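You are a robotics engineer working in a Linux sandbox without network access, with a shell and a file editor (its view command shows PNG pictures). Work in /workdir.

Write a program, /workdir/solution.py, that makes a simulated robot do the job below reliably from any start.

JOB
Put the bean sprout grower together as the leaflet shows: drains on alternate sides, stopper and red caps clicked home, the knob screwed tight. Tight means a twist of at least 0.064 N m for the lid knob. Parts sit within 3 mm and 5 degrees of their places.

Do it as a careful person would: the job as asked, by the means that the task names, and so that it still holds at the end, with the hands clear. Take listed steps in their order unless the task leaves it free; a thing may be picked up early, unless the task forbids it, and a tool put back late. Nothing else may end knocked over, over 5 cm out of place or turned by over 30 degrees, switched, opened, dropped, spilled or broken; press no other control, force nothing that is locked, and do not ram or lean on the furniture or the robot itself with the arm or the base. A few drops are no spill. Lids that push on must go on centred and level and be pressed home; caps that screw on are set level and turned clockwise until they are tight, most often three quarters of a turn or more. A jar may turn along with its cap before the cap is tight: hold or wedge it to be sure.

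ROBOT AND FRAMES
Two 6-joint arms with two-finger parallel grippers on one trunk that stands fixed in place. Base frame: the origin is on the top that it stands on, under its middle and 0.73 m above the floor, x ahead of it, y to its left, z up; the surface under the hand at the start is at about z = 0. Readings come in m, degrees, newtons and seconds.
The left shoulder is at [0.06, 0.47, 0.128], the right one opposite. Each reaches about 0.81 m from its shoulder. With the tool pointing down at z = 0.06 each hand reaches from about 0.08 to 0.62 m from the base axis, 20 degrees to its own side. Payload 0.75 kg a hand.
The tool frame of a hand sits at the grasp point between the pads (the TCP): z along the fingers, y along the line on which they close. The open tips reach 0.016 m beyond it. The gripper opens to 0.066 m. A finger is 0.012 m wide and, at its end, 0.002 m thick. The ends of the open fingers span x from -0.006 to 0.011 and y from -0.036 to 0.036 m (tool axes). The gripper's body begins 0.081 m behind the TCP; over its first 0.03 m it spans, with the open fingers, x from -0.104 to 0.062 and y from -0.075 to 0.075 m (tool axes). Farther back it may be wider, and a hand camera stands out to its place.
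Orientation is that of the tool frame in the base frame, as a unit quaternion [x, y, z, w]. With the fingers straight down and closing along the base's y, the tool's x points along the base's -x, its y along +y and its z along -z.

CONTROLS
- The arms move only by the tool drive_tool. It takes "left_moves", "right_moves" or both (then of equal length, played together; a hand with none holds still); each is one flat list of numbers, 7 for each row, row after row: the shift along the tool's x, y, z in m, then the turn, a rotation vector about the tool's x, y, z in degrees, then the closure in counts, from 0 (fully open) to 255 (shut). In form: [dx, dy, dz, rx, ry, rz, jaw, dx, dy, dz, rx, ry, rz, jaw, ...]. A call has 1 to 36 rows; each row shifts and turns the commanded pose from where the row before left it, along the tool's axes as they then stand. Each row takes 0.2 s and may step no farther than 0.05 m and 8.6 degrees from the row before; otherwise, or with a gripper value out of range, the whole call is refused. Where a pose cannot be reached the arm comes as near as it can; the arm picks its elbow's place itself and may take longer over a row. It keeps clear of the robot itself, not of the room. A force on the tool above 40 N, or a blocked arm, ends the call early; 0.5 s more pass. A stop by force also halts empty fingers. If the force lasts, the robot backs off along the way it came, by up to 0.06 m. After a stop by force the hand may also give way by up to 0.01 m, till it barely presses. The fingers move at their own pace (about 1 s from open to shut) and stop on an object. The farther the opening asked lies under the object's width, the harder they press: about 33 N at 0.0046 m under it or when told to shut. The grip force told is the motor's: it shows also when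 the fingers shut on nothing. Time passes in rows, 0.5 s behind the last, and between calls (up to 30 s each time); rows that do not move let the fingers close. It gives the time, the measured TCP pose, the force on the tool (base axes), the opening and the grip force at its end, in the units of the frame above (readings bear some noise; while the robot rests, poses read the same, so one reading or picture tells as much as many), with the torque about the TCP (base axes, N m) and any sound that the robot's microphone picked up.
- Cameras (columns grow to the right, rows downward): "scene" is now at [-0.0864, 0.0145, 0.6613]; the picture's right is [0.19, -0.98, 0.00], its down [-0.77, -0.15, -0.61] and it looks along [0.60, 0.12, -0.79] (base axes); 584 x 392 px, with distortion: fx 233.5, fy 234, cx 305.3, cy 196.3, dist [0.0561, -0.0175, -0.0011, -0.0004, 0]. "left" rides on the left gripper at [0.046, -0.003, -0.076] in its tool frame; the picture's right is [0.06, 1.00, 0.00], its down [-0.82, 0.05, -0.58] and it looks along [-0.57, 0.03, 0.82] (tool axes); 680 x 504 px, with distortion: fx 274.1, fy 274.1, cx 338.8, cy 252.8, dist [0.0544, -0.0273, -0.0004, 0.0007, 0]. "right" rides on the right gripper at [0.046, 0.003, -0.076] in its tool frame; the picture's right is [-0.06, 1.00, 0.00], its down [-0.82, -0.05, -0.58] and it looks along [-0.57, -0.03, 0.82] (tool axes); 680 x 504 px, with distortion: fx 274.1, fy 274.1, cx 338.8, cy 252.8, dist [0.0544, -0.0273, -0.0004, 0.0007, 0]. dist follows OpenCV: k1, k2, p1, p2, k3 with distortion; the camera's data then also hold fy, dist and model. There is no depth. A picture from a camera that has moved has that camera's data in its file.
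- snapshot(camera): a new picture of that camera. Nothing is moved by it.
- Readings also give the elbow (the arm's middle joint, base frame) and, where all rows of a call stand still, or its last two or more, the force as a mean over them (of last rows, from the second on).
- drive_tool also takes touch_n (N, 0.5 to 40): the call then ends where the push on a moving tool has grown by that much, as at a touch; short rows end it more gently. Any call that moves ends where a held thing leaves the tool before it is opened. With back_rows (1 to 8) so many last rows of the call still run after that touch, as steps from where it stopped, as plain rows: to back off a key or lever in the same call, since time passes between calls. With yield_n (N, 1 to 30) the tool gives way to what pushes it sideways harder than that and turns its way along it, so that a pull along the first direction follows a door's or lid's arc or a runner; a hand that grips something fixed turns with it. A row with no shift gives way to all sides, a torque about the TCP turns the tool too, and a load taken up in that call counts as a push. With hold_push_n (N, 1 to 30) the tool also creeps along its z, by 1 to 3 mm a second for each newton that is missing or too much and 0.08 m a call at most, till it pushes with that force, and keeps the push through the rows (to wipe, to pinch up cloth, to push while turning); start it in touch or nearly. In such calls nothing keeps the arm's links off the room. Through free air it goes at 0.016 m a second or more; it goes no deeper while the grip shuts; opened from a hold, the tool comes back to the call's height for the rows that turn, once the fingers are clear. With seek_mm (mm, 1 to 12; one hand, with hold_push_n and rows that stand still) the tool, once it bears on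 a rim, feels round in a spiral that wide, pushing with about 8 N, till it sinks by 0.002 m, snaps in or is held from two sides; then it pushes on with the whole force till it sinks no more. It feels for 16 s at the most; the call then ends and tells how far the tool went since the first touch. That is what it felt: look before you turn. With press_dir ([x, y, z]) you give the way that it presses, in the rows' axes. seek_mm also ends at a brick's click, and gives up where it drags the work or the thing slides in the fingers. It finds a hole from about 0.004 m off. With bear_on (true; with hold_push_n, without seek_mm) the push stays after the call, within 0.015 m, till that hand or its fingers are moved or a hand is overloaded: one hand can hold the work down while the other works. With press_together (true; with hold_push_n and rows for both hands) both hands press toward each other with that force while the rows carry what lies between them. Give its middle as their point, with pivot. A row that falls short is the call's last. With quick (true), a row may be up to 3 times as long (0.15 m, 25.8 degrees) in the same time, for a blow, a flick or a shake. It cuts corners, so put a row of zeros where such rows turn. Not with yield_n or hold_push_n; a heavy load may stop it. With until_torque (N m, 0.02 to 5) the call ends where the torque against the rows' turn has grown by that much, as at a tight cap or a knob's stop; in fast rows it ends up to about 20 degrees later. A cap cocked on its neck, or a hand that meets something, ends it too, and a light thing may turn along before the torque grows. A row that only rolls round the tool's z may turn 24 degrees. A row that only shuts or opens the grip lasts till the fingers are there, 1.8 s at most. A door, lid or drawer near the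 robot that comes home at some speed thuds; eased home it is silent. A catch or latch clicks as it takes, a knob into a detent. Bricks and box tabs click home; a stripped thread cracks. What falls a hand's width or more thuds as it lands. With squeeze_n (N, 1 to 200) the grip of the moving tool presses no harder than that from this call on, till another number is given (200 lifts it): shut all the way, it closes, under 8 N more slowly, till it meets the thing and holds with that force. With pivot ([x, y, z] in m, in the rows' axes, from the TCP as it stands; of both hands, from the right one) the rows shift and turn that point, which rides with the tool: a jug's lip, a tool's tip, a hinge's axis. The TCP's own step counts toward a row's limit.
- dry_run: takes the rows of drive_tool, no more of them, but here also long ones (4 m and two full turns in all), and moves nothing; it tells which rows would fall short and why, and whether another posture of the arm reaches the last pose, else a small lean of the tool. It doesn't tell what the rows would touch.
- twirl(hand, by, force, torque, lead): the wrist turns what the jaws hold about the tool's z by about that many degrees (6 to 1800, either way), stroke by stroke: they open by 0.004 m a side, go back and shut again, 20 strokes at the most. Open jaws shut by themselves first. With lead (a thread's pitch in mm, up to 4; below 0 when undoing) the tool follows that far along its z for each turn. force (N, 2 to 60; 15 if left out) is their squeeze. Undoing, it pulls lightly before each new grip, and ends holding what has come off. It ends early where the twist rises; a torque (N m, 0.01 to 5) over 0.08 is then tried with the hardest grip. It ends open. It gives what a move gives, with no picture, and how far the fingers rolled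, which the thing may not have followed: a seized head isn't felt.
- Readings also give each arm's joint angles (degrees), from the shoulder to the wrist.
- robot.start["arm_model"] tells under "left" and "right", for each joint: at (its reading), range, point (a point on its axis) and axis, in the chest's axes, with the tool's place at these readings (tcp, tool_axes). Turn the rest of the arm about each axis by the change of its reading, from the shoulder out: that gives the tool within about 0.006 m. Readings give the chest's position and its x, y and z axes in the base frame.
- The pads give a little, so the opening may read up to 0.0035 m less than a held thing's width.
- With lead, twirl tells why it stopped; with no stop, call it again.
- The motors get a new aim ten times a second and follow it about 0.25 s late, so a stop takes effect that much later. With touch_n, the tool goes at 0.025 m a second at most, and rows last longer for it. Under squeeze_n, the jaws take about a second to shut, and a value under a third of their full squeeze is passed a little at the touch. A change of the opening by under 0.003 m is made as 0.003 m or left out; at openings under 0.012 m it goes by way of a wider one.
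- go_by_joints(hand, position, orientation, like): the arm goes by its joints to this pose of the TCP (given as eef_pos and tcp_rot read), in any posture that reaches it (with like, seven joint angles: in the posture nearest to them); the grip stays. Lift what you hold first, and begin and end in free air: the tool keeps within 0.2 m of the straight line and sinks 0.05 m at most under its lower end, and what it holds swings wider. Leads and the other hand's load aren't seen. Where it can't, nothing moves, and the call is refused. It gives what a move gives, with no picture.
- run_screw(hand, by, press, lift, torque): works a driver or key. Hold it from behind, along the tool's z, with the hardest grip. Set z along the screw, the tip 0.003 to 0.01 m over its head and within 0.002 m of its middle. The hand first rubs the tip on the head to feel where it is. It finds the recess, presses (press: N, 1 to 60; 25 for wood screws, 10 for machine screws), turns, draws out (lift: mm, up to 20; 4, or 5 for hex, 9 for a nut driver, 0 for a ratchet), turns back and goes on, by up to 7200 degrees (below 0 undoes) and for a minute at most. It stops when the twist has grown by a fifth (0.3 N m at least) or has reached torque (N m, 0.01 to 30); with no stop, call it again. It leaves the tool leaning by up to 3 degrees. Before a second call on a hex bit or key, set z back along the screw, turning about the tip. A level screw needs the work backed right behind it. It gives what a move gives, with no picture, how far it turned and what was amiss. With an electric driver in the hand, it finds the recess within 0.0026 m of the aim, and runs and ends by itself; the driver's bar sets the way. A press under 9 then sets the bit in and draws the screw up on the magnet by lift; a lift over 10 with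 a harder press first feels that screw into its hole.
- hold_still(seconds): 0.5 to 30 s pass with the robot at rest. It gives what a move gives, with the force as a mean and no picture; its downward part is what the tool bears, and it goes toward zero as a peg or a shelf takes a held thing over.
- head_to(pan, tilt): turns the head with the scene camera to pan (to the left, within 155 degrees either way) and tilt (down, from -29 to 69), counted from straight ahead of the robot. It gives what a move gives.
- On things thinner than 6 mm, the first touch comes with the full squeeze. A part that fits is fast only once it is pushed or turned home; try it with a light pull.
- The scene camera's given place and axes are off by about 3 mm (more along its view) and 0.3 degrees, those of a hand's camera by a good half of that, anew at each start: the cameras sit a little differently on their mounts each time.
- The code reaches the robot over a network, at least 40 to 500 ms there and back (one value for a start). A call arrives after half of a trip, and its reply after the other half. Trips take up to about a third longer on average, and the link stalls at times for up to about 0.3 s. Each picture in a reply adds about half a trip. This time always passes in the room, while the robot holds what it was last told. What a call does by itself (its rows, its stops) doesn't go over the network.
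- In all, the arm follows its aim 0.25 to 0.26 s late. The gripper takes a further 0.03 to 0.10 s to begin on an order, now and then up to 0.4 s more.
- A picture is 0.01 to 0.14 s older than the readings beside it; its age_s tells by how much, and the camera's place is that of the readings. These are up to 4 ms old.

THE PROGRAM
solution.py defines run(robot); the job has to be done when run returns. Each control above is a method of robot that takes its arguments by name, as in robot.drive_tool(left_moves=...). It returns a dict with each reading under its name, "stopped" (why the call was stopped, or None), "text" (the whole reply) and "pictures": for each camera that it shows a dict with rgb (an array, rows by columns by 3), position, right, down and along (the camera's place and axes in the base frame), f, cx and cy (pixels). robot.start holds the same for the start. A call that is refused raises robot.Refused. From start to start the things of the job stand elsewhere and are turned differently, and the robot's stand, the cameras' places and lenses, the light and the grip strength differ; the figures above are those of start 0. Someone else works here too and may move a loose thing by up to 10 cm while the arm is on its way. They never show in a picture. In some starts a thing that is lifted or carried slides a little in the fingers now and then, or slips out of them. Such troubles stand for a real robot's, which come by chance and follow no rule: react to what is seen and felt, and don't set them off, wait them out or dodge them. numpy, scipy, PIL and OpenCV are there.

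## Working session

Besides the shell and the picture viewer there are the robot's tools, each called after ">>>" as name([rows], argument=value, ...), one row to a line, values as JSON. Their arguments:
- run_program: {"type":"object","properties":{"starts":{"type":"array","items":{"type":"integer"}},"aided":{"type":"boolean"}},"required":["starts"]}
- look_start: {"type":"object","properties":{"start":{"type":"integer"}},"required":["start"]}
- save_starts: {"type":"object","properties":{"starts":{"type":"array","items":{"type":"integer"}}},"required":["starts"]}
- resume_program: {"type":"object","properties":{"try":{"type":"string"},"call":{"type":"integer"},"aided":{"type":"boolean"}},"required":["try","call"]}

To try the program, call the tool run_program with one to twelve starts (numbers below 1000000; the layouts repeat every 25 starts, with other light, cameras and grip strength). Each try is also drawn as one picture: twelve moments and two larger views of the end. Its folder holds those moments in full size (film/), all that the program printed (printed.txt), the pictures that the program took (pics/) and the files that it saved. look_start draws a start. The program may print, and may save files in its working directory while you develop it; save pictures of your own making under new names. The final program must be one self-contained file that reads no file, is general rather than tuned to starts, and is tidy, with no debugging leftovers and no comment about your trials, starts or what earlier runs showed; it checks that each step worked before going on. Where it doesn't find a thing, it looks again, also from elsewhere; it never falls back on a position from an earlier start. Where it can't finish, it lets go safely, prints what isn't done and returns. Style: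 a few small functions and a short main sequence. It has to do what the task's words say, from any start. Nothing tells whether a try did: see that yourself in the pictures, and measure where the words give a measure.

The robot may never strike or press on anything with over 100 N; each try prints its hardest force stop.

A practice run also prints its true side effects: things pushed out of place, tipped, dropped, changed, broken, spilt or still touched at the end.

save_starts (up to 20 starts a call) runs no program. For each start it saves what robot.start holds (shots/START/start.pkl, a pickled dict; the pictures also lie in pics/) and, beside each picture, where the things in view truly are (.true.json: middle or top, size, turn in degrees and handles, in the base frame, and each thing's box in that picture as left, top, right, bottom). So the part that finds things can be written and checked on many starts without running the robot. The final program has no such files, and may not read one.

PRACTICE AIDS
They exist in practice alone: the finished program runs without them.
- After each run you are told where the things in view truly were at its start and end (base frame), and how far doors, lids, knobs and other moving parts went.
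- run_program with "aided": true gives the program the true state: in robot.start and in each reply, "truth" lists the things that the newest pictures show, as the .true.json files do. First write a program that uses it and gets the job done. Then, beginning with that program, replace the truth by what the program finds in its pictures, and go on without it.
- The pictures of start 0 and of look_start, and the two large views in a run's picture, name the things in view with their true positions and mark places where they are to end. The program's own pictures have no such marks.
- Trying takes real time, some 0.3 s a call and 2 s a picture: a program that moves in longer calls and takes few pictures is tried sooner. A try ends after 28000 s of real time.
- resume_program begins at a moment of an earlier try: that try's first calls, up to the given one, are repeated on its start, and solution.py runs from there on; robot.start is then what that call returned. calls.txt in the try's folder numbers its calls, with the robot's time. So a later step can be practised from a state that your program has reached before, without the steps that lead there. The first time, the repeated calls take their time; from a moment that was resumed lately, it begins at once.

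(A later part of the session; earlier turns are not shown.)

```bash
cd /workdir; cat src/h_place.py
```

```text
# ---------------------------------------------------------------- placing parts

# For each kind: how high over its seat it first meets the part below.
ENTRIES = {STOPPER: 9.5, CAP: 16, KNOB: 12}
GAP = 6
STROKE = 145
FINE = np.array([0.8, 0.8, 9, 1.3, 1.3, 0.5])


def find_base(bench, picture, base):
    """Whether a picture shows the top of the stack where it was. If it shows it elsewhere, that is noted."""
    before = level(base.T, base.z)
    found = find_standing(bench, picture, base)
    if not found:
        fits = [locate(picture, base.shape, pose(x, y) @ before, (18, 18, 2, 0.7, 0.7, 6), bench.solids(*bench.stack))
                for x in range(-100, 101, 40) for y in range(-100, 101, 40)]
        fit = max(fits, key=lambda fit: fit.share * fit.count)
        note("  stack search", vector(inv(before) @ fit.T), fit.share, fit.count)
        if fit.share > 0.7 and fit.count > 50:
            base.T = fit.T
    for part in bench.stack:
        if part is not base:
            part.T = level(base.T, base.z) @ inv(before) @ part.T
    return found


def watch(bench, arm, picture, part):
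    """Sees how a part lies in the hand."""
    spread = (2, 2, 1.5, 1.2, 1.2, 0.01) if part.shape.round else (3, 3, 3, 2, 2, 2)
    seen = any(find(bench, picture, part, arm.carried, np.multiply(spread, k)) for k in (1, 3, 6))
    if not (seen and holds(arm, part.shape)):
        raise Trouble(f"the {part.shape.name} is not seen in the hand")
    arm.hold(part)


def go_over(bench, arm, part, entry, gap):
    bench.travel(arm, arm.camera.true_tool(arm.poised(entry, gap)), [part], descent=24)


def let_go(arm):
    """Opens the fingers a little and lifts the hand. Fingers that meet a wall are first drawn up from it."""
    held = arm.width
    arm.set_jaws(held + 12)
    if arm.width < held + 9.5:
        note("  walled", held, arm.width)
        arm.set_jaws((held + arm.width) / 2)
        arm.move(pose(z=6) @ arm.tool, 3)
        arm.set_jaws(held + 7)
    arm.load = None
    arm.move(pose(z=50) @ arm.tool, 15)


def set_down(bench, arm, part, T):
    """Stands the part in the hand on the table."""
    go_over(bench, arm, part, T, 30)
    arm.move(arm.holding_at(pose(z=-3) @ T), 5, learn=0)
    part.T, part.z = level(arm.carried), 0.0
    let_go(arm)


def post_watcher(bench, arm, part, base, place, entry):
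    """Has the load wait beside the stack, and the free hand's camera look at the stack's top."""
    watcher = bench.other(arm)
    for _ in range(3):
        T = arm.holding_at(base.T @ entry)
        aside = (SHOULDERS[arm.side] - T[:3, 3]) * (0.28, 0.28, 0) + (0, 0, 30)
        way = [T, arm.holding_at(base.T @ place), pose(z=60) @ T, pose(*aside) @ T]
        bench.park(watcher)
        bench.travel(arm, way[-1], [part])
        if part.shape in TRAYS:
            watch(bench, arm, arm.camera.picture(), part)
        room = np.vstack([arm.loaded(arm.camera.joints_for(U)) for U in way])
        target = base.T[:3, 3] + (0, 0, base.shape.height + 10)
        part.T = arm.carried
        if find_base(bench, bench.look(watcher, target, 240, (40, 55), room, screens=[(Fingers(0), T)]), base):
            return watcher
    raise Trouble("the stack is not seen well")


def sits(part, goal):
    """Whether a part is seen at its goal, as nearly as a picture can tell."""
    miss = vector(inv(goal) @ part.T)
    note("  sits", miss, true_near(part.shape, part.T))
    slack = 2 * (part.shape is MESH)
    return (np.array([norm(miss[:2]), abs(miss[2]), norm(miss[3:5]), abs(miss[5])]) - slack < (4, 2.3, 2, 4)).all()


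def ease_in(bench, arm, watcher, part, inside):
    """Lowers a load past the rim. While an edge rests on the rim, it is shifted toward its low side."""
    for depth in (2, 4, 6, 7):
        arm.sink(inside[2, 3] - depth)
        find(bench, watcher.camera.picture(), part, arm.carried, (3, 3, 3, 4, 4, 1))
        miss = inv(inside) @ part.T
        note("  sunk", vector(miss), vector(inv(inside) @ arm.carried), true_near(part.shape, part.T))
        if miss[2, 3] + part.shape.half * abs(miss[2, :2]).sum() < 0.6 * NESTING:
            return True
        if tilt_of(miss) < 1:
            return False
        arm.trim(inside, np.r_[1.6 * miss[:2, 2] / norm(miss[:2, 2]), np.zeros(4)])
    return False


def line_up(bench, arm, watcher, part, entry):
    """Holds the load just over the pose in which it is to enter, as the watching camera shows it."""
    go_over(bench, arm, part, entry, GAP + 5)
    for _ in range(3):
        watch(bench, arm, watcher.camera.picture(), part)
        if (abs(arm.landing(arm.joints, entry)) < 1.2 * FINE).all():
            break
        arm.aim(entry, GAP, FINE)
    note("  landing", arm.landing(arm.joints, entry), true_near(part.shape, part.T))


def leave_seated(bench, arm, watcher, part, goal):
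    """Lets go, and sees with either hand's camera that the part sits."""
    let_go(arm)
    part.z = goal[2, 3]
    for looker in watcher, arm:
        if find(bench, looker.camera.picture(), part, goal, (2,) * 6) and sits(part, goal):
            part.last_look = looker, looker.tool, part.T
            return bench.park(watcher)
    raise Trouble(f"the {part.shape.name} does not sit")


def nest(bench, arm, part, base, place):
    """Sets a tray or the lid on the stack."""
    entry = place @ pose(z=NESTING)
    for _ in range(4):
        watcher = post_watcher(bench, arm, part, base, place, entry)
        line_up(bench, arm, watcher, part, base.T @ entry)
        if ease_in(bench, arm, watcher, part, base.T @ place):
            return leave_seated(bench, arm, watcher, part, base.T @ place)
        arm.follow(arm.line(arm.joints, arm.poised(base.T @ entry, 30), 8))
    raise Trouble(f"the {part.shape.name} does not go in")


def thread(arm, way):
    """Leads the load down through poses. If it is held up, it is drawn out by the way that it came."""
    for leg in (way[1:3], way[3:]):
        arm.lead([arm.holding_at(T) for T in leg], 3, learn=0)
        note("  down", vector(inv(leg[-1]) @ arm.carried))
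        if (arm.carried - leg[-1])[2, 3] > 9:
            back = [T for T in way[::-1] if T[2, 3] > arm.carried[2, 3]] + [pose(z=30) @ way[0]]
            arm.lead([arm.holding_at(T) for T in back], 6)
            return False
    return True


def slide_in(bench, arm, part, base, place):
    """Lays a mesh into a tray. It is a close fit, so it goes in aslant, the edge near the arm first."""
    side = np.sign(carry(inv(base.T @ place), SHOULDERS[arm.side])[0])
    way = [place @ pose(side * x, 0, z, ry=side * slant)
           for x, z, slant in ((-5, 50, 14), (-4.5, 42, 14), (1.5, 30, 14), (1.5, 18, 13), (0.5, 6, 4), (0, -1, 0))]
    for _ in range(3):
        watcher = post_watcher(bench, arm, part, base, place, way[0])
        line_up(bench, arm, watcher, part, base.T @ way[0])
        if thread(arm, [base.T @ T for T in way]):
            return leave_seated(bench, arm, watcher, part, base.T @ place)
    raise Trouble("the mesh does not go in")


def come_close(bench, arm, part, base, entry):
    """Holds a small part just over its entry on the base, by the camera of the hand that holds it."""
    for _ in range(3):
        go_over(bench, arm, part, base.T @ entry, 45)
        picture = arm.camera.picture()
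        watch(bench, arm, picture, part)
        if find_base(bench, picture, base):
            arm.follow(arm.line(arm.joints, arm.poised(base.T @ entry, GAP + 2), 8))
            return find_base(bench, arm.camera.picture(), base)
    raise Trouble("the stack is not seen well")


def dab(arm, entry):
    """Lowers the load lightly onto its entry. True if it sinks in."""
    arm.aim(entry, GAP, FINE * (0.8, 0.8, 1, 1.2, 1.2, 9))
    note("  landing", arm.landing(arm.joints, entry))
    arm.sink(entry[2, 3] - 8)
    return (entry - arm.carried)[2, 3] > 2.6


def slip_on(bench, arm, part, base, place):
    """Brings a small part into its hole or onto its peg.

    Forcing it would tilt it in the fingers, so where it bears on, the next likeliest spot is tried."""
    rise = pose(z=ENTRIES[part.shape])
    come_close(bench, arm, part, base, place @ rise)
    entry, spots = base.T @ place @ rise, np.mgrid[-3:3.1:0.5, -3:3.1:0.5].reshape(2, -1).T
    chances = np.exp(-0.5 * (((spots + (0.5, 0)) / (1.1, 0.8)) ** 2).sum(1))
    spots = spots @ upright(arm.tool)[:2, :2].T
    for _ in range(6):
        sunk = dab(arm, pose(*spots[chances.argmax()]) @ entry)
        note("  dab", upright(arm.tool)[:3, :3].T @ (arm.carried - entry)[:3, 3], LOG[-1][arm.side + "_contact_force"])
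        if sunk:
            arm.move(arm.holding_at(base.T @ place @ pose(z=-2)), 4, learn=0)
            note("  sunk", vector(inv(base.T @ place) @ arm.carried))
            break
        chances *= 1 - 0.9 * np.exp(-0.25 * norm(spots - (arm.carried - entry)[:2, 3], axis=1) ** 2)
        arm.follow(arm.line(arm.joints, arm.poised(entry, GAP + 2), 4))
    if not arm.snapped and (entry - arm.carried)[2, 3] < 4:
        raise Trouble(f"the {part.shape.name} does not go on")


def stance(arm, lower=0):
    """The tool pose, upright and centred, for the small part in the hand."""
    T = upright(arm.tool)
    T[:3, 3] = arm.carried[:3, 3] + (0, 0, BITES[arm.load.shape][0] + TIP - lower)
    return T


def grip_anew(arm, shape, joints):
    """Lets go of a small part that stands on its peg, and grips it again at other joint angles."""
    arm.bear(6 * (shape is KNOB))
    arm.set_jaws(BITES[shape][1] + 11)
    arm.follow(list(np.linspace(arm.joints, joints, 4)[1:]), learn=0)
    arm.settle(arm.camera.true_tool(joints), 1.2, 3)
    arm.set_jaws(0)


def click_home(bench, arm, part, base, place):
    """Fits the stopper or a cap and pushes ever harder till it snaps in."""
    arm.snapped = False
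    slip_on(bench, arm, part, base, place)
    if not arm.snapped and tilt_of(arm.tool @ DOWN) > 3:
        part.T = arm.carried
        grip_anew(arm, part.shape, arm.camera.joints_for(stance(arm)))
        arm.hold(part)
    with contextlib.suppress(Trouble):
        for _ in range(13):
            if not arm.snapped and apart(arm.carried, base.T @ place) < 7:
                arm.push(4)
                note("  push", vector(inv(base.T @ place) @ arm.carried), LOG[-1][arm.side + "_contact_force"])
    arm.bear(0)
    part.T, part.z = arm.carried, base.z + place[2, 3]
    let_go(arm)
    if not arm.snapped:
        raise Trouble(f"the {part.shape.name} does not snap in")


def screw_on(bench, arm, part, base, place):
    """Sets the knob on its stud and turns it, stroke by stroke, till a fresh grip finds it tight.

    The hand bears down on it all the while, or it would work the lid out of its seat."""
    arm.snapped, turned = False, 0
    slip_on(bench, arm, part, base, place)
    wound_back = np.r_[arm.camera.joints_for(stance(arm, 2))[:5], -STROKE]
    arm.load, part.T, part.z = None, base.T @ place, base.z + place[2, 3]
    for _ in range(9):
        with contextlib.suppress(Trouble):
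            grip_anew(arm, KNOB, wound_back)
            arm.bear(18)
            if turned > 360 and arm.twist(36, 2) and holds(arm, KNOB):
                note("  tight", arm.joints[5] + STROKE, LOG[-1][arm.side + "_ft_torque"], true_near(KNOB, part.T))
                arm.bear(6)
                return let_go(arm)
            arm.twist(STROKE - arm.joints[5], 8)
            turned += (arm.joints[5] + STROKE) * holds(arm, KNOB)
            note("  twisted", turned, arm.width, arm.tool[:3, 3], true_near(KNOB, part.T))
    raise Stuck("the knob does not come tight")


def free_hands(bench):
    """Stands back what a hand still holds and parks both."""
    for arm in sorted(bench.arms, key=lambda arm: arm.opening > 0):
        part = arm.load
        if part is not None:
            part.T, part.z = level(arm.carried), 0.0
            if holds(arm, part.shape) and part.shape is not BASIN:
                arm.move(pose(z=45) @ arm.tool, 15)
                bench.park(bench.other(arm))
                set_down(bench, arm, part, part.home)
        if arm.opening == 0:
            let_go(arm)
    for arm in bench.arms:
        bench.park(arm)


def shift(bench, shape, margin, bother):
    """Stands a part of a kind on a spot with a free margin, where it is least bother."""
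    def cost(T):
        return bench.crowding(carry_balls(T, shape.balls + (0, 0, margin, margin)), moving) + bother(T)

    moving = [part for part in bench.of(shape) if part.in_the_way]
    spot = min((pose(x, y, rz=-90) for x in range(70, 440, 15) for y in range(-300, 301, 15)), key=cost)
    note("  shift", shape.name, vector(spot), cost(spot))
    arm, part, turned = fetch(bench, shape, Part(shape, spot), np.eye(4))
    arm.move(pose(z=30) @ arm.tool, 15)
    set_down(bench, arm, part, spot @ turned)


def put(bench, shape, base, place, fit):
    """Takes a part of a kind and fits it in a place on the base, trying anew if that fails."""
    note("=====", shape.name, bench.robot.n)
    failure = None
    for _ in range(6):
        try:
            if failure:
                free_hands(bench)
                top = base.T[:3, 3] + (0, 0, base.shape.height)
                with contextlib.suppress(Trouble):
                    find_base(bench, bench.look(bench.nearest_arm(top), top, 230, (10, 45)), base)
            if isinstance(failure, Unreachable):
                shift(bench, shape, 30, lambda T: stretch(T)[1] / 20 + max(170 - (T - base.T)[0, 3], 0) / 5)
            arm, part, turned = fetch(bench, shape, base, place)
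            arm.move(pose(z=30) @ arm.tool, 15)
            fit(bench, arm, part, base, turned)
        except (Trouble, bench.robot.Refused) as trouble:
            failure = trouble
            print(f"Trying again: {trouble}.")
            note("  TROUBLE", trouble, bench.robot.n)
        else:
            part.T, part.z = base.T @ turned, base.z + place[2, 3]
            bench.stack.append(part)
            return part
    raise Stuck(f"the {shape.name} is not in its place")


def still_sits(bench, lid):
    """Looks at the lid again from where it was seen to sit. True if it lies as low and as level as then."""
    def fit_near(T, spread):
        rim = BLUE, T @ pose(z=NESTING - BLUE.height)
        return locate(picture, COVER, T, spread, bench.solids(*bench.stack) + [rim])

    looker, tool, before = lid.last_look
    bench.park(bench.other(looker))
    bench.travel(looker, tool)
    picture = looker.camera.picture()
    fits = [fit_near(before @ pose(rz=turn), (12, 12, 4, 3, 3, 8)) for turn in range(-45, 45, 15)]
    fit = fit_near(max(fits, key=lambda fit: fit.share * fit.count).T, (2,) * 6)
    lid.T, miss = facing(fit.T), vector(inv(before) @ fit.T)
    note("  still sits", miss, fit.share, fit.count, true_near(LID, lid.T))
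    return fit.share > 0.55 and abs(miss[2]) < 2 and norm(miss[3:5]) < 1.5


def close_up(bench, tray):
    """Puts on the lid and the knob. If the turning has brought the lid out, it is set back by the knob."""
    place = pose(z=tray.shape.height - NESTING, rz=180)
    lid = put(bench, LID, tray, place, nest)
    knob = put(bench, KNOB, lid, pose(z=24), screw_on)
    if not still_sits(bench, lid):
        bench.stack = bench.stack[:-2]
        bench.parts.remove(knob)
        lid.shape = COVER
        put(bench, COVER, tray, place, nest)


def lane(basin, T):
    """Balls that fill the basin's way to a pose."""
    return np.vstack([carry_balls(U, BASIN.balls) for U in (T, level((T + basin.T) / 2))])


def work_spot(bench, basin):
    """A spot where both hands reach the top of the finished stack, with few parts in the way to it."""
    def cost(T):
        (near, far), balls = stretch(T), lane(basin, T)
        return (bench.crowding(balls + (0, 0, 8, 8), bench.parts)
                + sum(min(max(20 - part.gap(balls), 0) ** 2 / 30, 2) for part in bench.parts if part is not basin)
                + max(near - 480, 0) / 5 + max(far - 510, 0) / 20 + abs(T[0, 3] - 200) / 40)

    return min((pose(x, y, rz=yaw) for x in range(180, 330, 10) for y in range(-90, 91, 6)
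                for yaw in (-90, yaw_of(basin.T))), key=cost)


def clear_way(bench):
    """Moves aside what lies between the basin and the spot for it, and tells that spot."""
    for _ in range(4):
        basin = bench.seek(BASIN)[0]
        spot = work_spot(bench, basin)
        note("spot", vector(spot))
        part = min((part for part in bench.parts if part is not basin), key=lambda part: part.gap(lane(basin, spot)))
        if part.gap(lane(basin, spot)) > 12:
            return spot
        part.in_the_way = True
        with contextlib.suppress(Trouble):
            shift(bench, part.shape, 10, lambda T: apart(T, part.T) / 100
                  + max(30 - Part(part.shape, T).gap(lane(basin, spot)), 0))
        part.in_the_way = False
        free_hands(bench)
    return level(basin.T)


def slide_basin(bench, spot):
    """Slides the basin, which is too heavy to be lifted, to a spot. True if it is then seen there."""
    arm, basin, _ = fetch(bench, BASIN, Part(BASIN, spot), np.eye(4))
    way = [pose(z=10) @ arm.tool, arm.holding_at(pose(z=10) @ spot)]
    arm.lead(way + way[-1:], 5, learn=0)
    note("  drawn", vector(arm.carried), LOG[-1][arm.side + "_contact_force"], true_near(BASIN, arm.carried))
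    arm.move(arm.holding_at(level(arm.carried)), 4, learn=0)
    basin.T = level(arm.carried)
    let_go(arm)
    return find(bench, arm.camera.picture(), basin, basin.T, (7, 7, 2, 0.7, 0.7, 5)) and apart(basin.T, spot) < 30


def draw_near(bench):
    """Brings the basin to a handy spot, with its label to the robot. If that fails, it is used where it is."""
    for _ in range(3):
        try:
            if slide_basin(bench, clear_way(bench)):
                break
        except Trouble as trouble:
            print(f"Trying again: {trouble}.")
            note("  TROUBLE", trouble, bench.robot.n)
            free_hands(bench)
    return bench.seek(BASIN)[0]


# ---------------------------------------------------------------- the job

def assemble(bench):
    top = draw_near(bench)
    bench.stack = [top]
    put(bench, STOPPER, top, pose(z=3), click_home)
    for shape, turn in ((GREEN, 0), (GREEN, 180), (GREEN, 180), (BLUE, 180)):
        top = put(bench, shape, top, pose(z=top.shape.height - NESTING, rz=turn), nest)
        if shape is GREEN:
            put(bench, MESH, top, pose(z=FLOOR), slide_in)
        put(bench, CAP, top, pose(PIPE_X, 0, FLOOR), click_home)
    close_up(bench, top)


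def run(robot):
    bench = Bench(robot)
    note(setattr(robot, "bench", bench))
    try:
        bench.survey()
        assemble(bench)
        print("The grower is put together.")
    except (Stuck, Trouble, robot.Refused) as trouble:
        left = [f"{count} x {shape.name}" for shape in KIT
                if (count := KIT[shape] - sum(part.shape is shape for part in bench.stack))]
        print(f"Giving up: {trouble}. Not done: {', '.join(left) or 'the last look at the lid'}.")
    with contextlib.suppress(Trouble, robot.Refused):
        free_hands(bench)
```

```bash
cd /workdir; cat src/a_geometry.py src/b_shapes.py src/d_kinematics.py
```

```text
"""Puts the bean sprout grower together. Lengths are in mm and angles in degrees."""
import contextlib
import itertools

import cv2
import numpy as np
from scipy.optimize import least_squares
from scipy.spatial.transform import Rotation

inv, norm = np.linalg.inv, np.linalg.norm


# ---------------------------------------------------------------- poses

def pose(x=0.0, y=0.0, z=0.0, rx=0.0, ry=0.0, rz=0.0):
    """The 4 x 4 matrix of a shift and a rotation vector."""
    T = np.eye(4)
    T[:3, :3] = cv2.Rodrigues(np.radians([rx, ry, rz]))[0]
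    T[:3, 3] = x, y, z
    return T


def vector(T):
    """The shift and the rotation vector of a pose."""
    return np.r_[T[:3, 3], Rotation.from_matrix(T[:3, :3]).as_rotvec(degrees=True)]


def carry(T, points):
    return points @ T[:3, :3].T + T[:3, 3]


def carry_balls(T, balls):
    return np.c_[carry(T, balls[:, :3]), balls[:, 3]]


def yaw_of(T):
    return np.degrees(np.arctan2(T[1, 0] - T[0, 1], T[0, 0] + T[1, 1]))


def tilt_of(T):
    return np.degrees(np.arccos(np.clip(T[2, 2], -1, 1)))


def level(T, z=0.0):
    """The pose set upright at a height."""
    return pose(T[0, 3], T[1, 3], z, rz=yaw_of(T))


def facing(T):
    """A square part's pose, counted so that its x points to the robot's right."""
    return T @ pose(rz=90 * round((-90 - yaw_of(T)) / 90))


def apart(A, B):
    """The distance of two poses over the table."""
    return norm(A[:2, 3] - B[:2, 3])




# ---------------------------------------------------------------- shapes

class Sweep:
    """A profile of (offset, height) corners, swept round a rounded rectangle."""

    def __init__(self, half, radius, profile, centre=(0, 0)):
        self.core = np.ones(2) * half - radius
        self.radius, self.centre = radius, np.array(centre, float)
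        self.profile = np.array(profile, float)
        step = np.diff(self.profile, axis=0)
        self.faces = np.c_[step[:, 1], -step[:, 0]] / norm(step, axis=1)[:, None]

    def offset(self, P):
        d = abs(P[..., :2] - self.centre) - self.core
        return norm(np.maximum(d, 0), axis=-1) + np.minimum(d.max(-1), 0) - self.radius

    def distance(self, P):
        """How far points are from it; all that lies under its walls counts as solid."""
        offset, top = self.offset(P), self.profile[:, 1].max()
        if self.profile[-1, 1] < top:
            offset = np.maximum(offset, self.profile[-2, 0] - offset)
        d = np.stack([offset, P[..., 2] - top], -1)
        return norm(np.maximum(d, 0), axis=-1) + np.minimum(d.max(-1), 0)

    def inside(self, P):
        offset = self.offset(P)
        hit = np.zeros(offset.shape, bool)
        for (o0, z0), (o1, z1) in zip(self.profile, self.profile[1:]):
            if z0 != z1:
                t = (P[..., 2] - z0) / (z1 - z0)
                hit ^= (t >= 0) & (t < 1) & (offset < o0 + t * (o1 - o0))
        return hit

    def outline(self):
        """Points of the rectangle's core and the outward normals there."""
        points, normals = [], []
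        for k in range(4):
            out = np.array([np.cos(k * np.pi / 2), np.sin(k * np.pi / 2)])
            along = np.array([-out[1], out[0]])
            reach, length = self.core[k % 2], self.core[1 - k % 2]
            count = int(length / 2.2)
            for t in (np.arange(count) + 0.5) / max(count, 1) * 2 - 1:
                points.append(out * reach + along * length * t)
                normals.append(out)
            count = min(int(self.radius), 4) if length else min(int(2 * self.radius), 14)
            for a in (np.arange(count) + 0.5) / max(count, 1) * np.pi / 2:
                points.append(out * reach + along * length)
                normals.append(out * np.cos(a) + along * np.sin(a))
        return np.array(points) + self.centre, np.array(normals)

    def rings(self):
        """For each convex corner of the profile: its points and the normals of both faces."""
        core, out = self.outline()
        ones = np.ones(len(core))
        for (offset, z), a, b in zip(self.profile[1:], self.faces, self.faces[1:]):
            if a[0] * b[1] - a[1] * b[0] > 0:
                yield (np.c_[core + out * (self.radius + offset), z * ones],
                       np.c_[out * a[0], a[1] * ones], np.c_[out * b[0], b[1] * ones],
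                       np.c_[-out[:, 1], out[:, 0], 0 * ones],
                       ones * (min(a[0], b[0]) >= 0))

    def flanks(self, eye):
        """The upright outlines of the rounded corners as seen from the eye."""
        walls = [(a, b) for a, b in zip(self.profile, self.profile[1:])
                 if a[0] == b[0] and b[1] > a[1] + 2]
        for signs in itertools.product((-1, 1), repeat=2):
            axis = self.centre + self.core * signs
            view = eye[:2] - axis
            for ((offset, z0), (_, z1)), side in itertools.product(walls, (-1, 1)):
                radius = self.radius + offset
                angle = np.arctan2(view[1], view[0]) + side * np.arccos(min(1, radius / norm(view)))
                out = np.array([np.cos(angle), np.sin(angle)])
                if norm(view) > 1.3 * radius and min(out * signs) > 0:
                    for z in np.linspace(z0, z1, 4 + int((z1 - z0) / 4))[1:-1]:
                        yield (*(axis + out * radius), z, 0, 0, 1, *-out, 0, 2)


class Shape:
    """A kind of part, with its origin under its middle and its x toward the drain or notch."""

    def __init__(self, name, colour, half, height, sweeps, handle=(), hole=(), rim=9):
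        self.name, self.colour, self.half, self.height = name, colour, half, height
        self.sweeps, self.handle, self.rim, self.round = sweeps, list(handle), rim, half < 20
        self.reach = np.hypot(1.42 * half, height) + 3
        self.waist = np.mean([sweep.profile[:, 1].max() for sweep in sweeps]) * 0.6
        rings = [np.concatenate(column) for column in zip(*(r for s in sweeps for r in s.rings()))]
        points, a, b = rings[:3]
        free = ~self.inside(points + 0.5 * (a - b)) & ~self.inside(points + 0.5 * (b - a))
        holes = [(*ring, outer + 1) for sweep in hole for *ring, outer in sweep.rings()]
        rings = [[column[free] for column in rings]] + holes
        self.ring = [np.concatenate(column) for column in zip(*rings)]
        spread = [0] if self.round else np.linspace(20 - half, half - 20, 4)
        self.balls = np.array([(x, y, 18, 20) for x in spread for y in spread], float)

    def inside(self, P):
        return np.any([sweep.inside(P) for sweep in self.sweeps + self.handle], axis=0)

    def distance(self, P):
        return np.min([sweep.distance(P) for sweep in self.sweeps + self.handle], axis=0)

    def edges(self, eye):
        """Rows of point, tangent, way to the lit side and rank: 0 crease, 1 inner and 2 outer contour."""
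        points, a, b, tangent, outer = self.ring
        view = (eye - points) / norm(eye - points, axis=1)[:, None]
        fa, fb = (a * view).sum(1), (b * view).sum(1)
        contour = fa * fb < 0
        crease = (np.minimum(fa, fb) > 0.15) & (a[:, 2] > 0.99) & (abs(b[:, 2]) < 0.01)
        inward = np.where(contour[:, None], -(a + b), -b)
        rows = np.c_[points, tangent, inward, (1 + outer) * contour][contour | crease]
        flanks = [row for sweep in self.sweeps for row in sweep.flanks(eye)]
        return np.vstack([rows] + flanks)


def block(z0, z1, bevel=0.0):
    """The profile of a plain block, with a bevel round its top."""
    top = [(0, z1 - bevel), (-bevel, z1)] if bevel else [(0, z1)]
    return [(-1, z0), (0, z0)] + top + [(-bevel - 1, z1)]


def tray_shape(name, colour):
    shell = Sweep(62, 12, [(-4, 0), (-4, 7), (0, 7), (0, 44), (-3, 44), (-3, 8), (-4, 8)])
    return Shape(name, colour, 62, 44, [shell], rim=3)


PIPE_X, FLOOR, NESTING = 36.0, 8.0, 6.0
BASIN = Shape("basin", "cream", 68, 55, [
    Sweep(68, 18, [(-1, 0), (0, 0), (0, 55), (-8.7, 55), (-8.7, 12.6), (-10, 12.6)])],
    hole=[Sweep(9, 9, [(1, 12.6), (0, 12.6), (0, 3)])])
GREEN = tray_shape("green tray", "green")
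BLUE = tray_shape("blue tray", "blue")
TRAYS = GREEN, BLUE
MESH = Shape("mesh", "white", 56, 24, [
    Sweep((39, 56), 0, block(0, 5.3), (-17, 0)),
    Sweep((17, 21.5), 0, block(0, 5.3), (39, 34.5)),
    Sweep((17, 21.5), 0, block(0, 5.3), (39, -34.5))], handle=[Sweep((18, 3.5), 0, block(5, 25))])
LID = Shape("lid", "green", 62, 36, [
    Sweep(62, 12, [(-4, 0), (-4, 6), (0, 6), (0, 10), (-2, 12), (-3, 12)])],
    handle=[Sweep(13, 13, block(12, 25)), Sweep(5, 5, block(24, 37))])
COVER = Shape("lid with its knob", "green", 62, 49, LID.sweeps, handle=[Sweep(16, 16, block(12, 50))])
CAP = Shape("cap", "red", 9, 24, [Sweep(9, 9, block(0, 24, 2.5))])
KNOB = Shape("knob", "wood", 15, 25, [Sweep(15, 15, block(0, 25, 3))])
STOPPER = Shape("stopper", "black", 14, 34, [
    Sweep(7, 7, block(0, 8.5)), Sweep(14, 14, block(8.5, 12)), Sweep(6.5, 6.5, block(12, 34, 1.5))], rim=0)


class Fingers:
    """The room that a hand's fingers and body take, in its tool frame, with a margin."""
    reach = 175

    def __init__(self, width):
        self.width = width

    def inside(self, P):
        depth, y = 17 - P[..., 2], abs(P[..., 1]) - self.width / 2
        body = (depth > 98) & (abs(P[..., 0] + 20) < 83) & (abs(P[..., 1]) < 75)
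        return body | ((depth > 0) & (depth < 100) & (abs(P[..., 0]) < np.minimum(7 + 0.3 * depth, 26))
                       & (y > 0.08 * depth) & (y < 3.5 + 0.45 * depth))


# ---------------------------------------------------------------- kinematics and calibration

SHOULDERS = {"left": np.array([60, 470, 128.0]), "right": np.array([60, -470, 128.0])}
UPPER_ARM, FOREARM, HAND = np.array([60, 0, 300.0]), 300.0, 200.0
TOOL_AXES = np.array([[0, 0, 1.0], [0, 1, 0], [-1, 0, 0]])


def spin(axis, angle):
    c, s = np.cos(np.radians(angle)), np.sin(np.radians(angle))
    i, j = (axis + 1) % 3, (axis + 2) % 3
    R = np.eye(3)
    R[i, i], R[i, j], R[j, i], R[j, j] = c, -s, s, c
    return R


def forward(side, joints):
    """The tool's pose at these joint angles."""
    R = spin(2, joints[0]) @ spin(1, joints[1])
    elbow = SHOULDERS[side] + R @ UPPER_ARM
    R = R @ spin(1, joints[2] - 90)
    wrist = elbow + FOREARM * R[:, 0]
    R = R @ spin(0, joints[3]) @ spin(1, joints[4]) @ spin(0, joints[5])
    T = np.eye(4)
    T[:3, :3], T[:3, 3] = R @ TOOL_AXES, wrist + HAND * R[:, 0]
    return T


def backward(side, T):
    """The joint angles, with the elbow up, that bring the tool to a pose or as near as can be."""
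    w = T[:3, 3] - HAND * T[:3, 2] - SHOULDERS[side]
    upper, span, crook = norm(UPPER_ARM), norm(w), np.arctan2(UPPER_ARM[0], UPPER_ARM[2])
    lift = np.arccos(np.clip((upper ** 2 + span ** 2 - FOREARM ** 2) / (2 * upper * span), -1, 1))
    bend = np.arccos(np.clip((upper ** 2 + FOREARM ** 2 - span ** 2) / (2 * upper * FOREARM), -1, 1))
    waist, shoulder, elbow = np.degrees([np.arctan2(w[1], w[0]),
                                         np.arctan2(norm(w[:2]), w[2]) - lift - crook,
                                         np.pi - bend + crook])
    M = (spin(2, waist) @ spin(1, shoulder + elbow - 90)).T @ T[:3, :3] @ TOOL_AXES.T
    wrist = np.arctan2(M[1, 0], -M[2, 0]), np.arccos(np.clip(M[0, 0], -1, 1)), np.arctan2(M[0, 1], M[0, 2])
    return np.r_[waist, shoulder, elbow, np.degrees(wrist)]


def tool_reading(reply, side):
    T = pose(*np.multiply(reply[side + "_eef_pos"], 1000))
    T[:3, :3] = Rotation.from_quat(reply[side + "_tcp_rot"]).as_matrix()
    return T


class Camera:
    """The scene camera, which truly sits a little off its given place."""
    doubt = np.array([4, 4, 6, 0.4, 0.4, 0.4])

    def __init__(self, robot, name):
        self.robot, self.name = robot, name
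        self.gains = table_gains(robot.start["pictures"][name])
        self.errors = np.zeros(len(self.doubt))

    def true_place(self, given, errors):
        return given @ pose(*errors)

    def picture(self, shot=None):
        shot = shot or self.robot.snapshot(camera=self.name)["pictures"][self.name]
        return Picture(shot, self.true_place(camera_place(shot), self.errors), self.gains)


class HandCamera(Camera):
    """A hand's camera. Its errors are the arm's: of the joints, of the base and of the tool."""
    doubt = np.array([3, 3, 3, 3, 3, 3, 6, 6, 6, 2, 2, 2, 0.2, 0.2, 0.2])

    def __init__(self, robot, name):
        super().__init__(robot, name)
        self.mount = inv(tool_reading(robot.start, name)) @ camera_place(robot.start["pictures"][name])

    def true_place(self, given, errors):
        joints = backward(self.name, given @ inv(self.mount)) + errors[:6]
        return pose(*errors[6:9]) @ forward(self.name, joints) @ pose(*errors[9:]) @ self.mount

    def true_tool(self, joints):
        """Where the fingers truly are when the joints read so."""
        return pose(*self.errors[6:9]) @ forward(self.name, joints + self.errors[:6])

    def joints_for(self, T):
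        return backward(self.name, pose(*-self.errors[6:9]) @ T) - self.errors[:6]


class Part:
    """A part, its pose as last seen and the height of what it stands on."""

    def __init__(self, shape, T):
        self.shape, self.T, self.z = shape, T if shape is MESH else facing(T), 0.0
        self.home, self.drain_known, self.in_the_way, self.tried, self.last_look = self.T, False, False, [], None

    def gap(self, balls):
        """The gap between the part and the nearest of some balls, if that is near."""
        if (norm(balls[:, :3] - self.T[:3, 3], axis=1) - balls[:, 3]).min() > 2 * self.shape.half + 30:
            return np.inf
        return (self.shape.distance(carry(inv(self.T), balls[:, :3])) - balls[:, 3]).min()


class Sighting:
    """A part on the table as one picture shows it, for the calibration."""

    def __init__(self, camera, picture, part, fit):
        self.camera, self.part, self.given = camera, part, camera_place(picture.shot)
        self.view = inv(picture.place) @ fit.T
        floor = np.diag([0.6, 0.6, 0.8, 0.5, 0.5, 0.25]) ** 2 * max(1, norm(self.view[:3, 3]) / 220) ** 2
        self.weight = inv(np.linalg.cholesky(4 * fit.cov + floor))


def calibrate(sightings):
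    """Adjusts the cameras' errors and the parts' places on the table till the sightings agree."""
    cameras = list(dict.fromkeys(s.camera for s in sightings))
    parts = list(dict.fromkeys(s.part for s in sightings))
    starts = [c.errors for c in cameras] + [np.r_[p.T[:2, 3], yaw_of(p.T)] for p in parts]
    cuts = np.cumsum([len(values) for values in starts])[:-1]

    def misses(x):
        values = dict(zip(cameras + parts, np.split(x, cuts)))
        back = {p: inv(pose(*values[p][:2], rz=values[p][2])) for p in parts}
        places, out = {}, [values[c] / c.doubt for c in cameras]
        for s in sightings:
            key = s.given.tobytes()
            if key not in places:
                places[key] = s.camera.true_place(s.given, values[s.camera])
            miss = s.weight @ vector(back[s.part] @ places[key] @ s.view)
            out.append(miss / (1 + miss @ miss / 16) ** 0.25)
        return np.concatenate(out)

    found = np.split(least_squares(misses, np.concatenate(starts), max_nfev=8, ftol=1e-3).x, cuts)
    for camera, errors in zip(cameras, found):
        camera.errors = errors
    for part, (x, y, yaw) in zip(parts, found[len(cameras):]):
        part.T = pose(x, y, rz=yaw)


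def sight_parts(camera, picture, parts, spread, solids):
    """Sightings of the square parts, in a picture whose place is in doubt by a spread."""
    square = [p for p in parts if not p.shape.round]
    move = align(picture, [(p.shape, p.T) for p in square], picture.place, np.array(spread), solids)
    picture.place = inv(move) @ picture.place
    solids = [(shape, inv(move) @ T) for shape, T in solids]
    for part in square:
        others = solids + [(p.shape, p.T) for p in square if p is not part]
        fit = locate(picture, part.shape, part.T, (4, 4, 4, 2, 2, 2), others)
        down = picture.place[2, 3] / norm((picture.place - part.T)[:3, 3])
        if fit.share > 0.7 and fit.count > 50 and down > 0.45:
            yield Sighting(camera, picture, part, fit)
```

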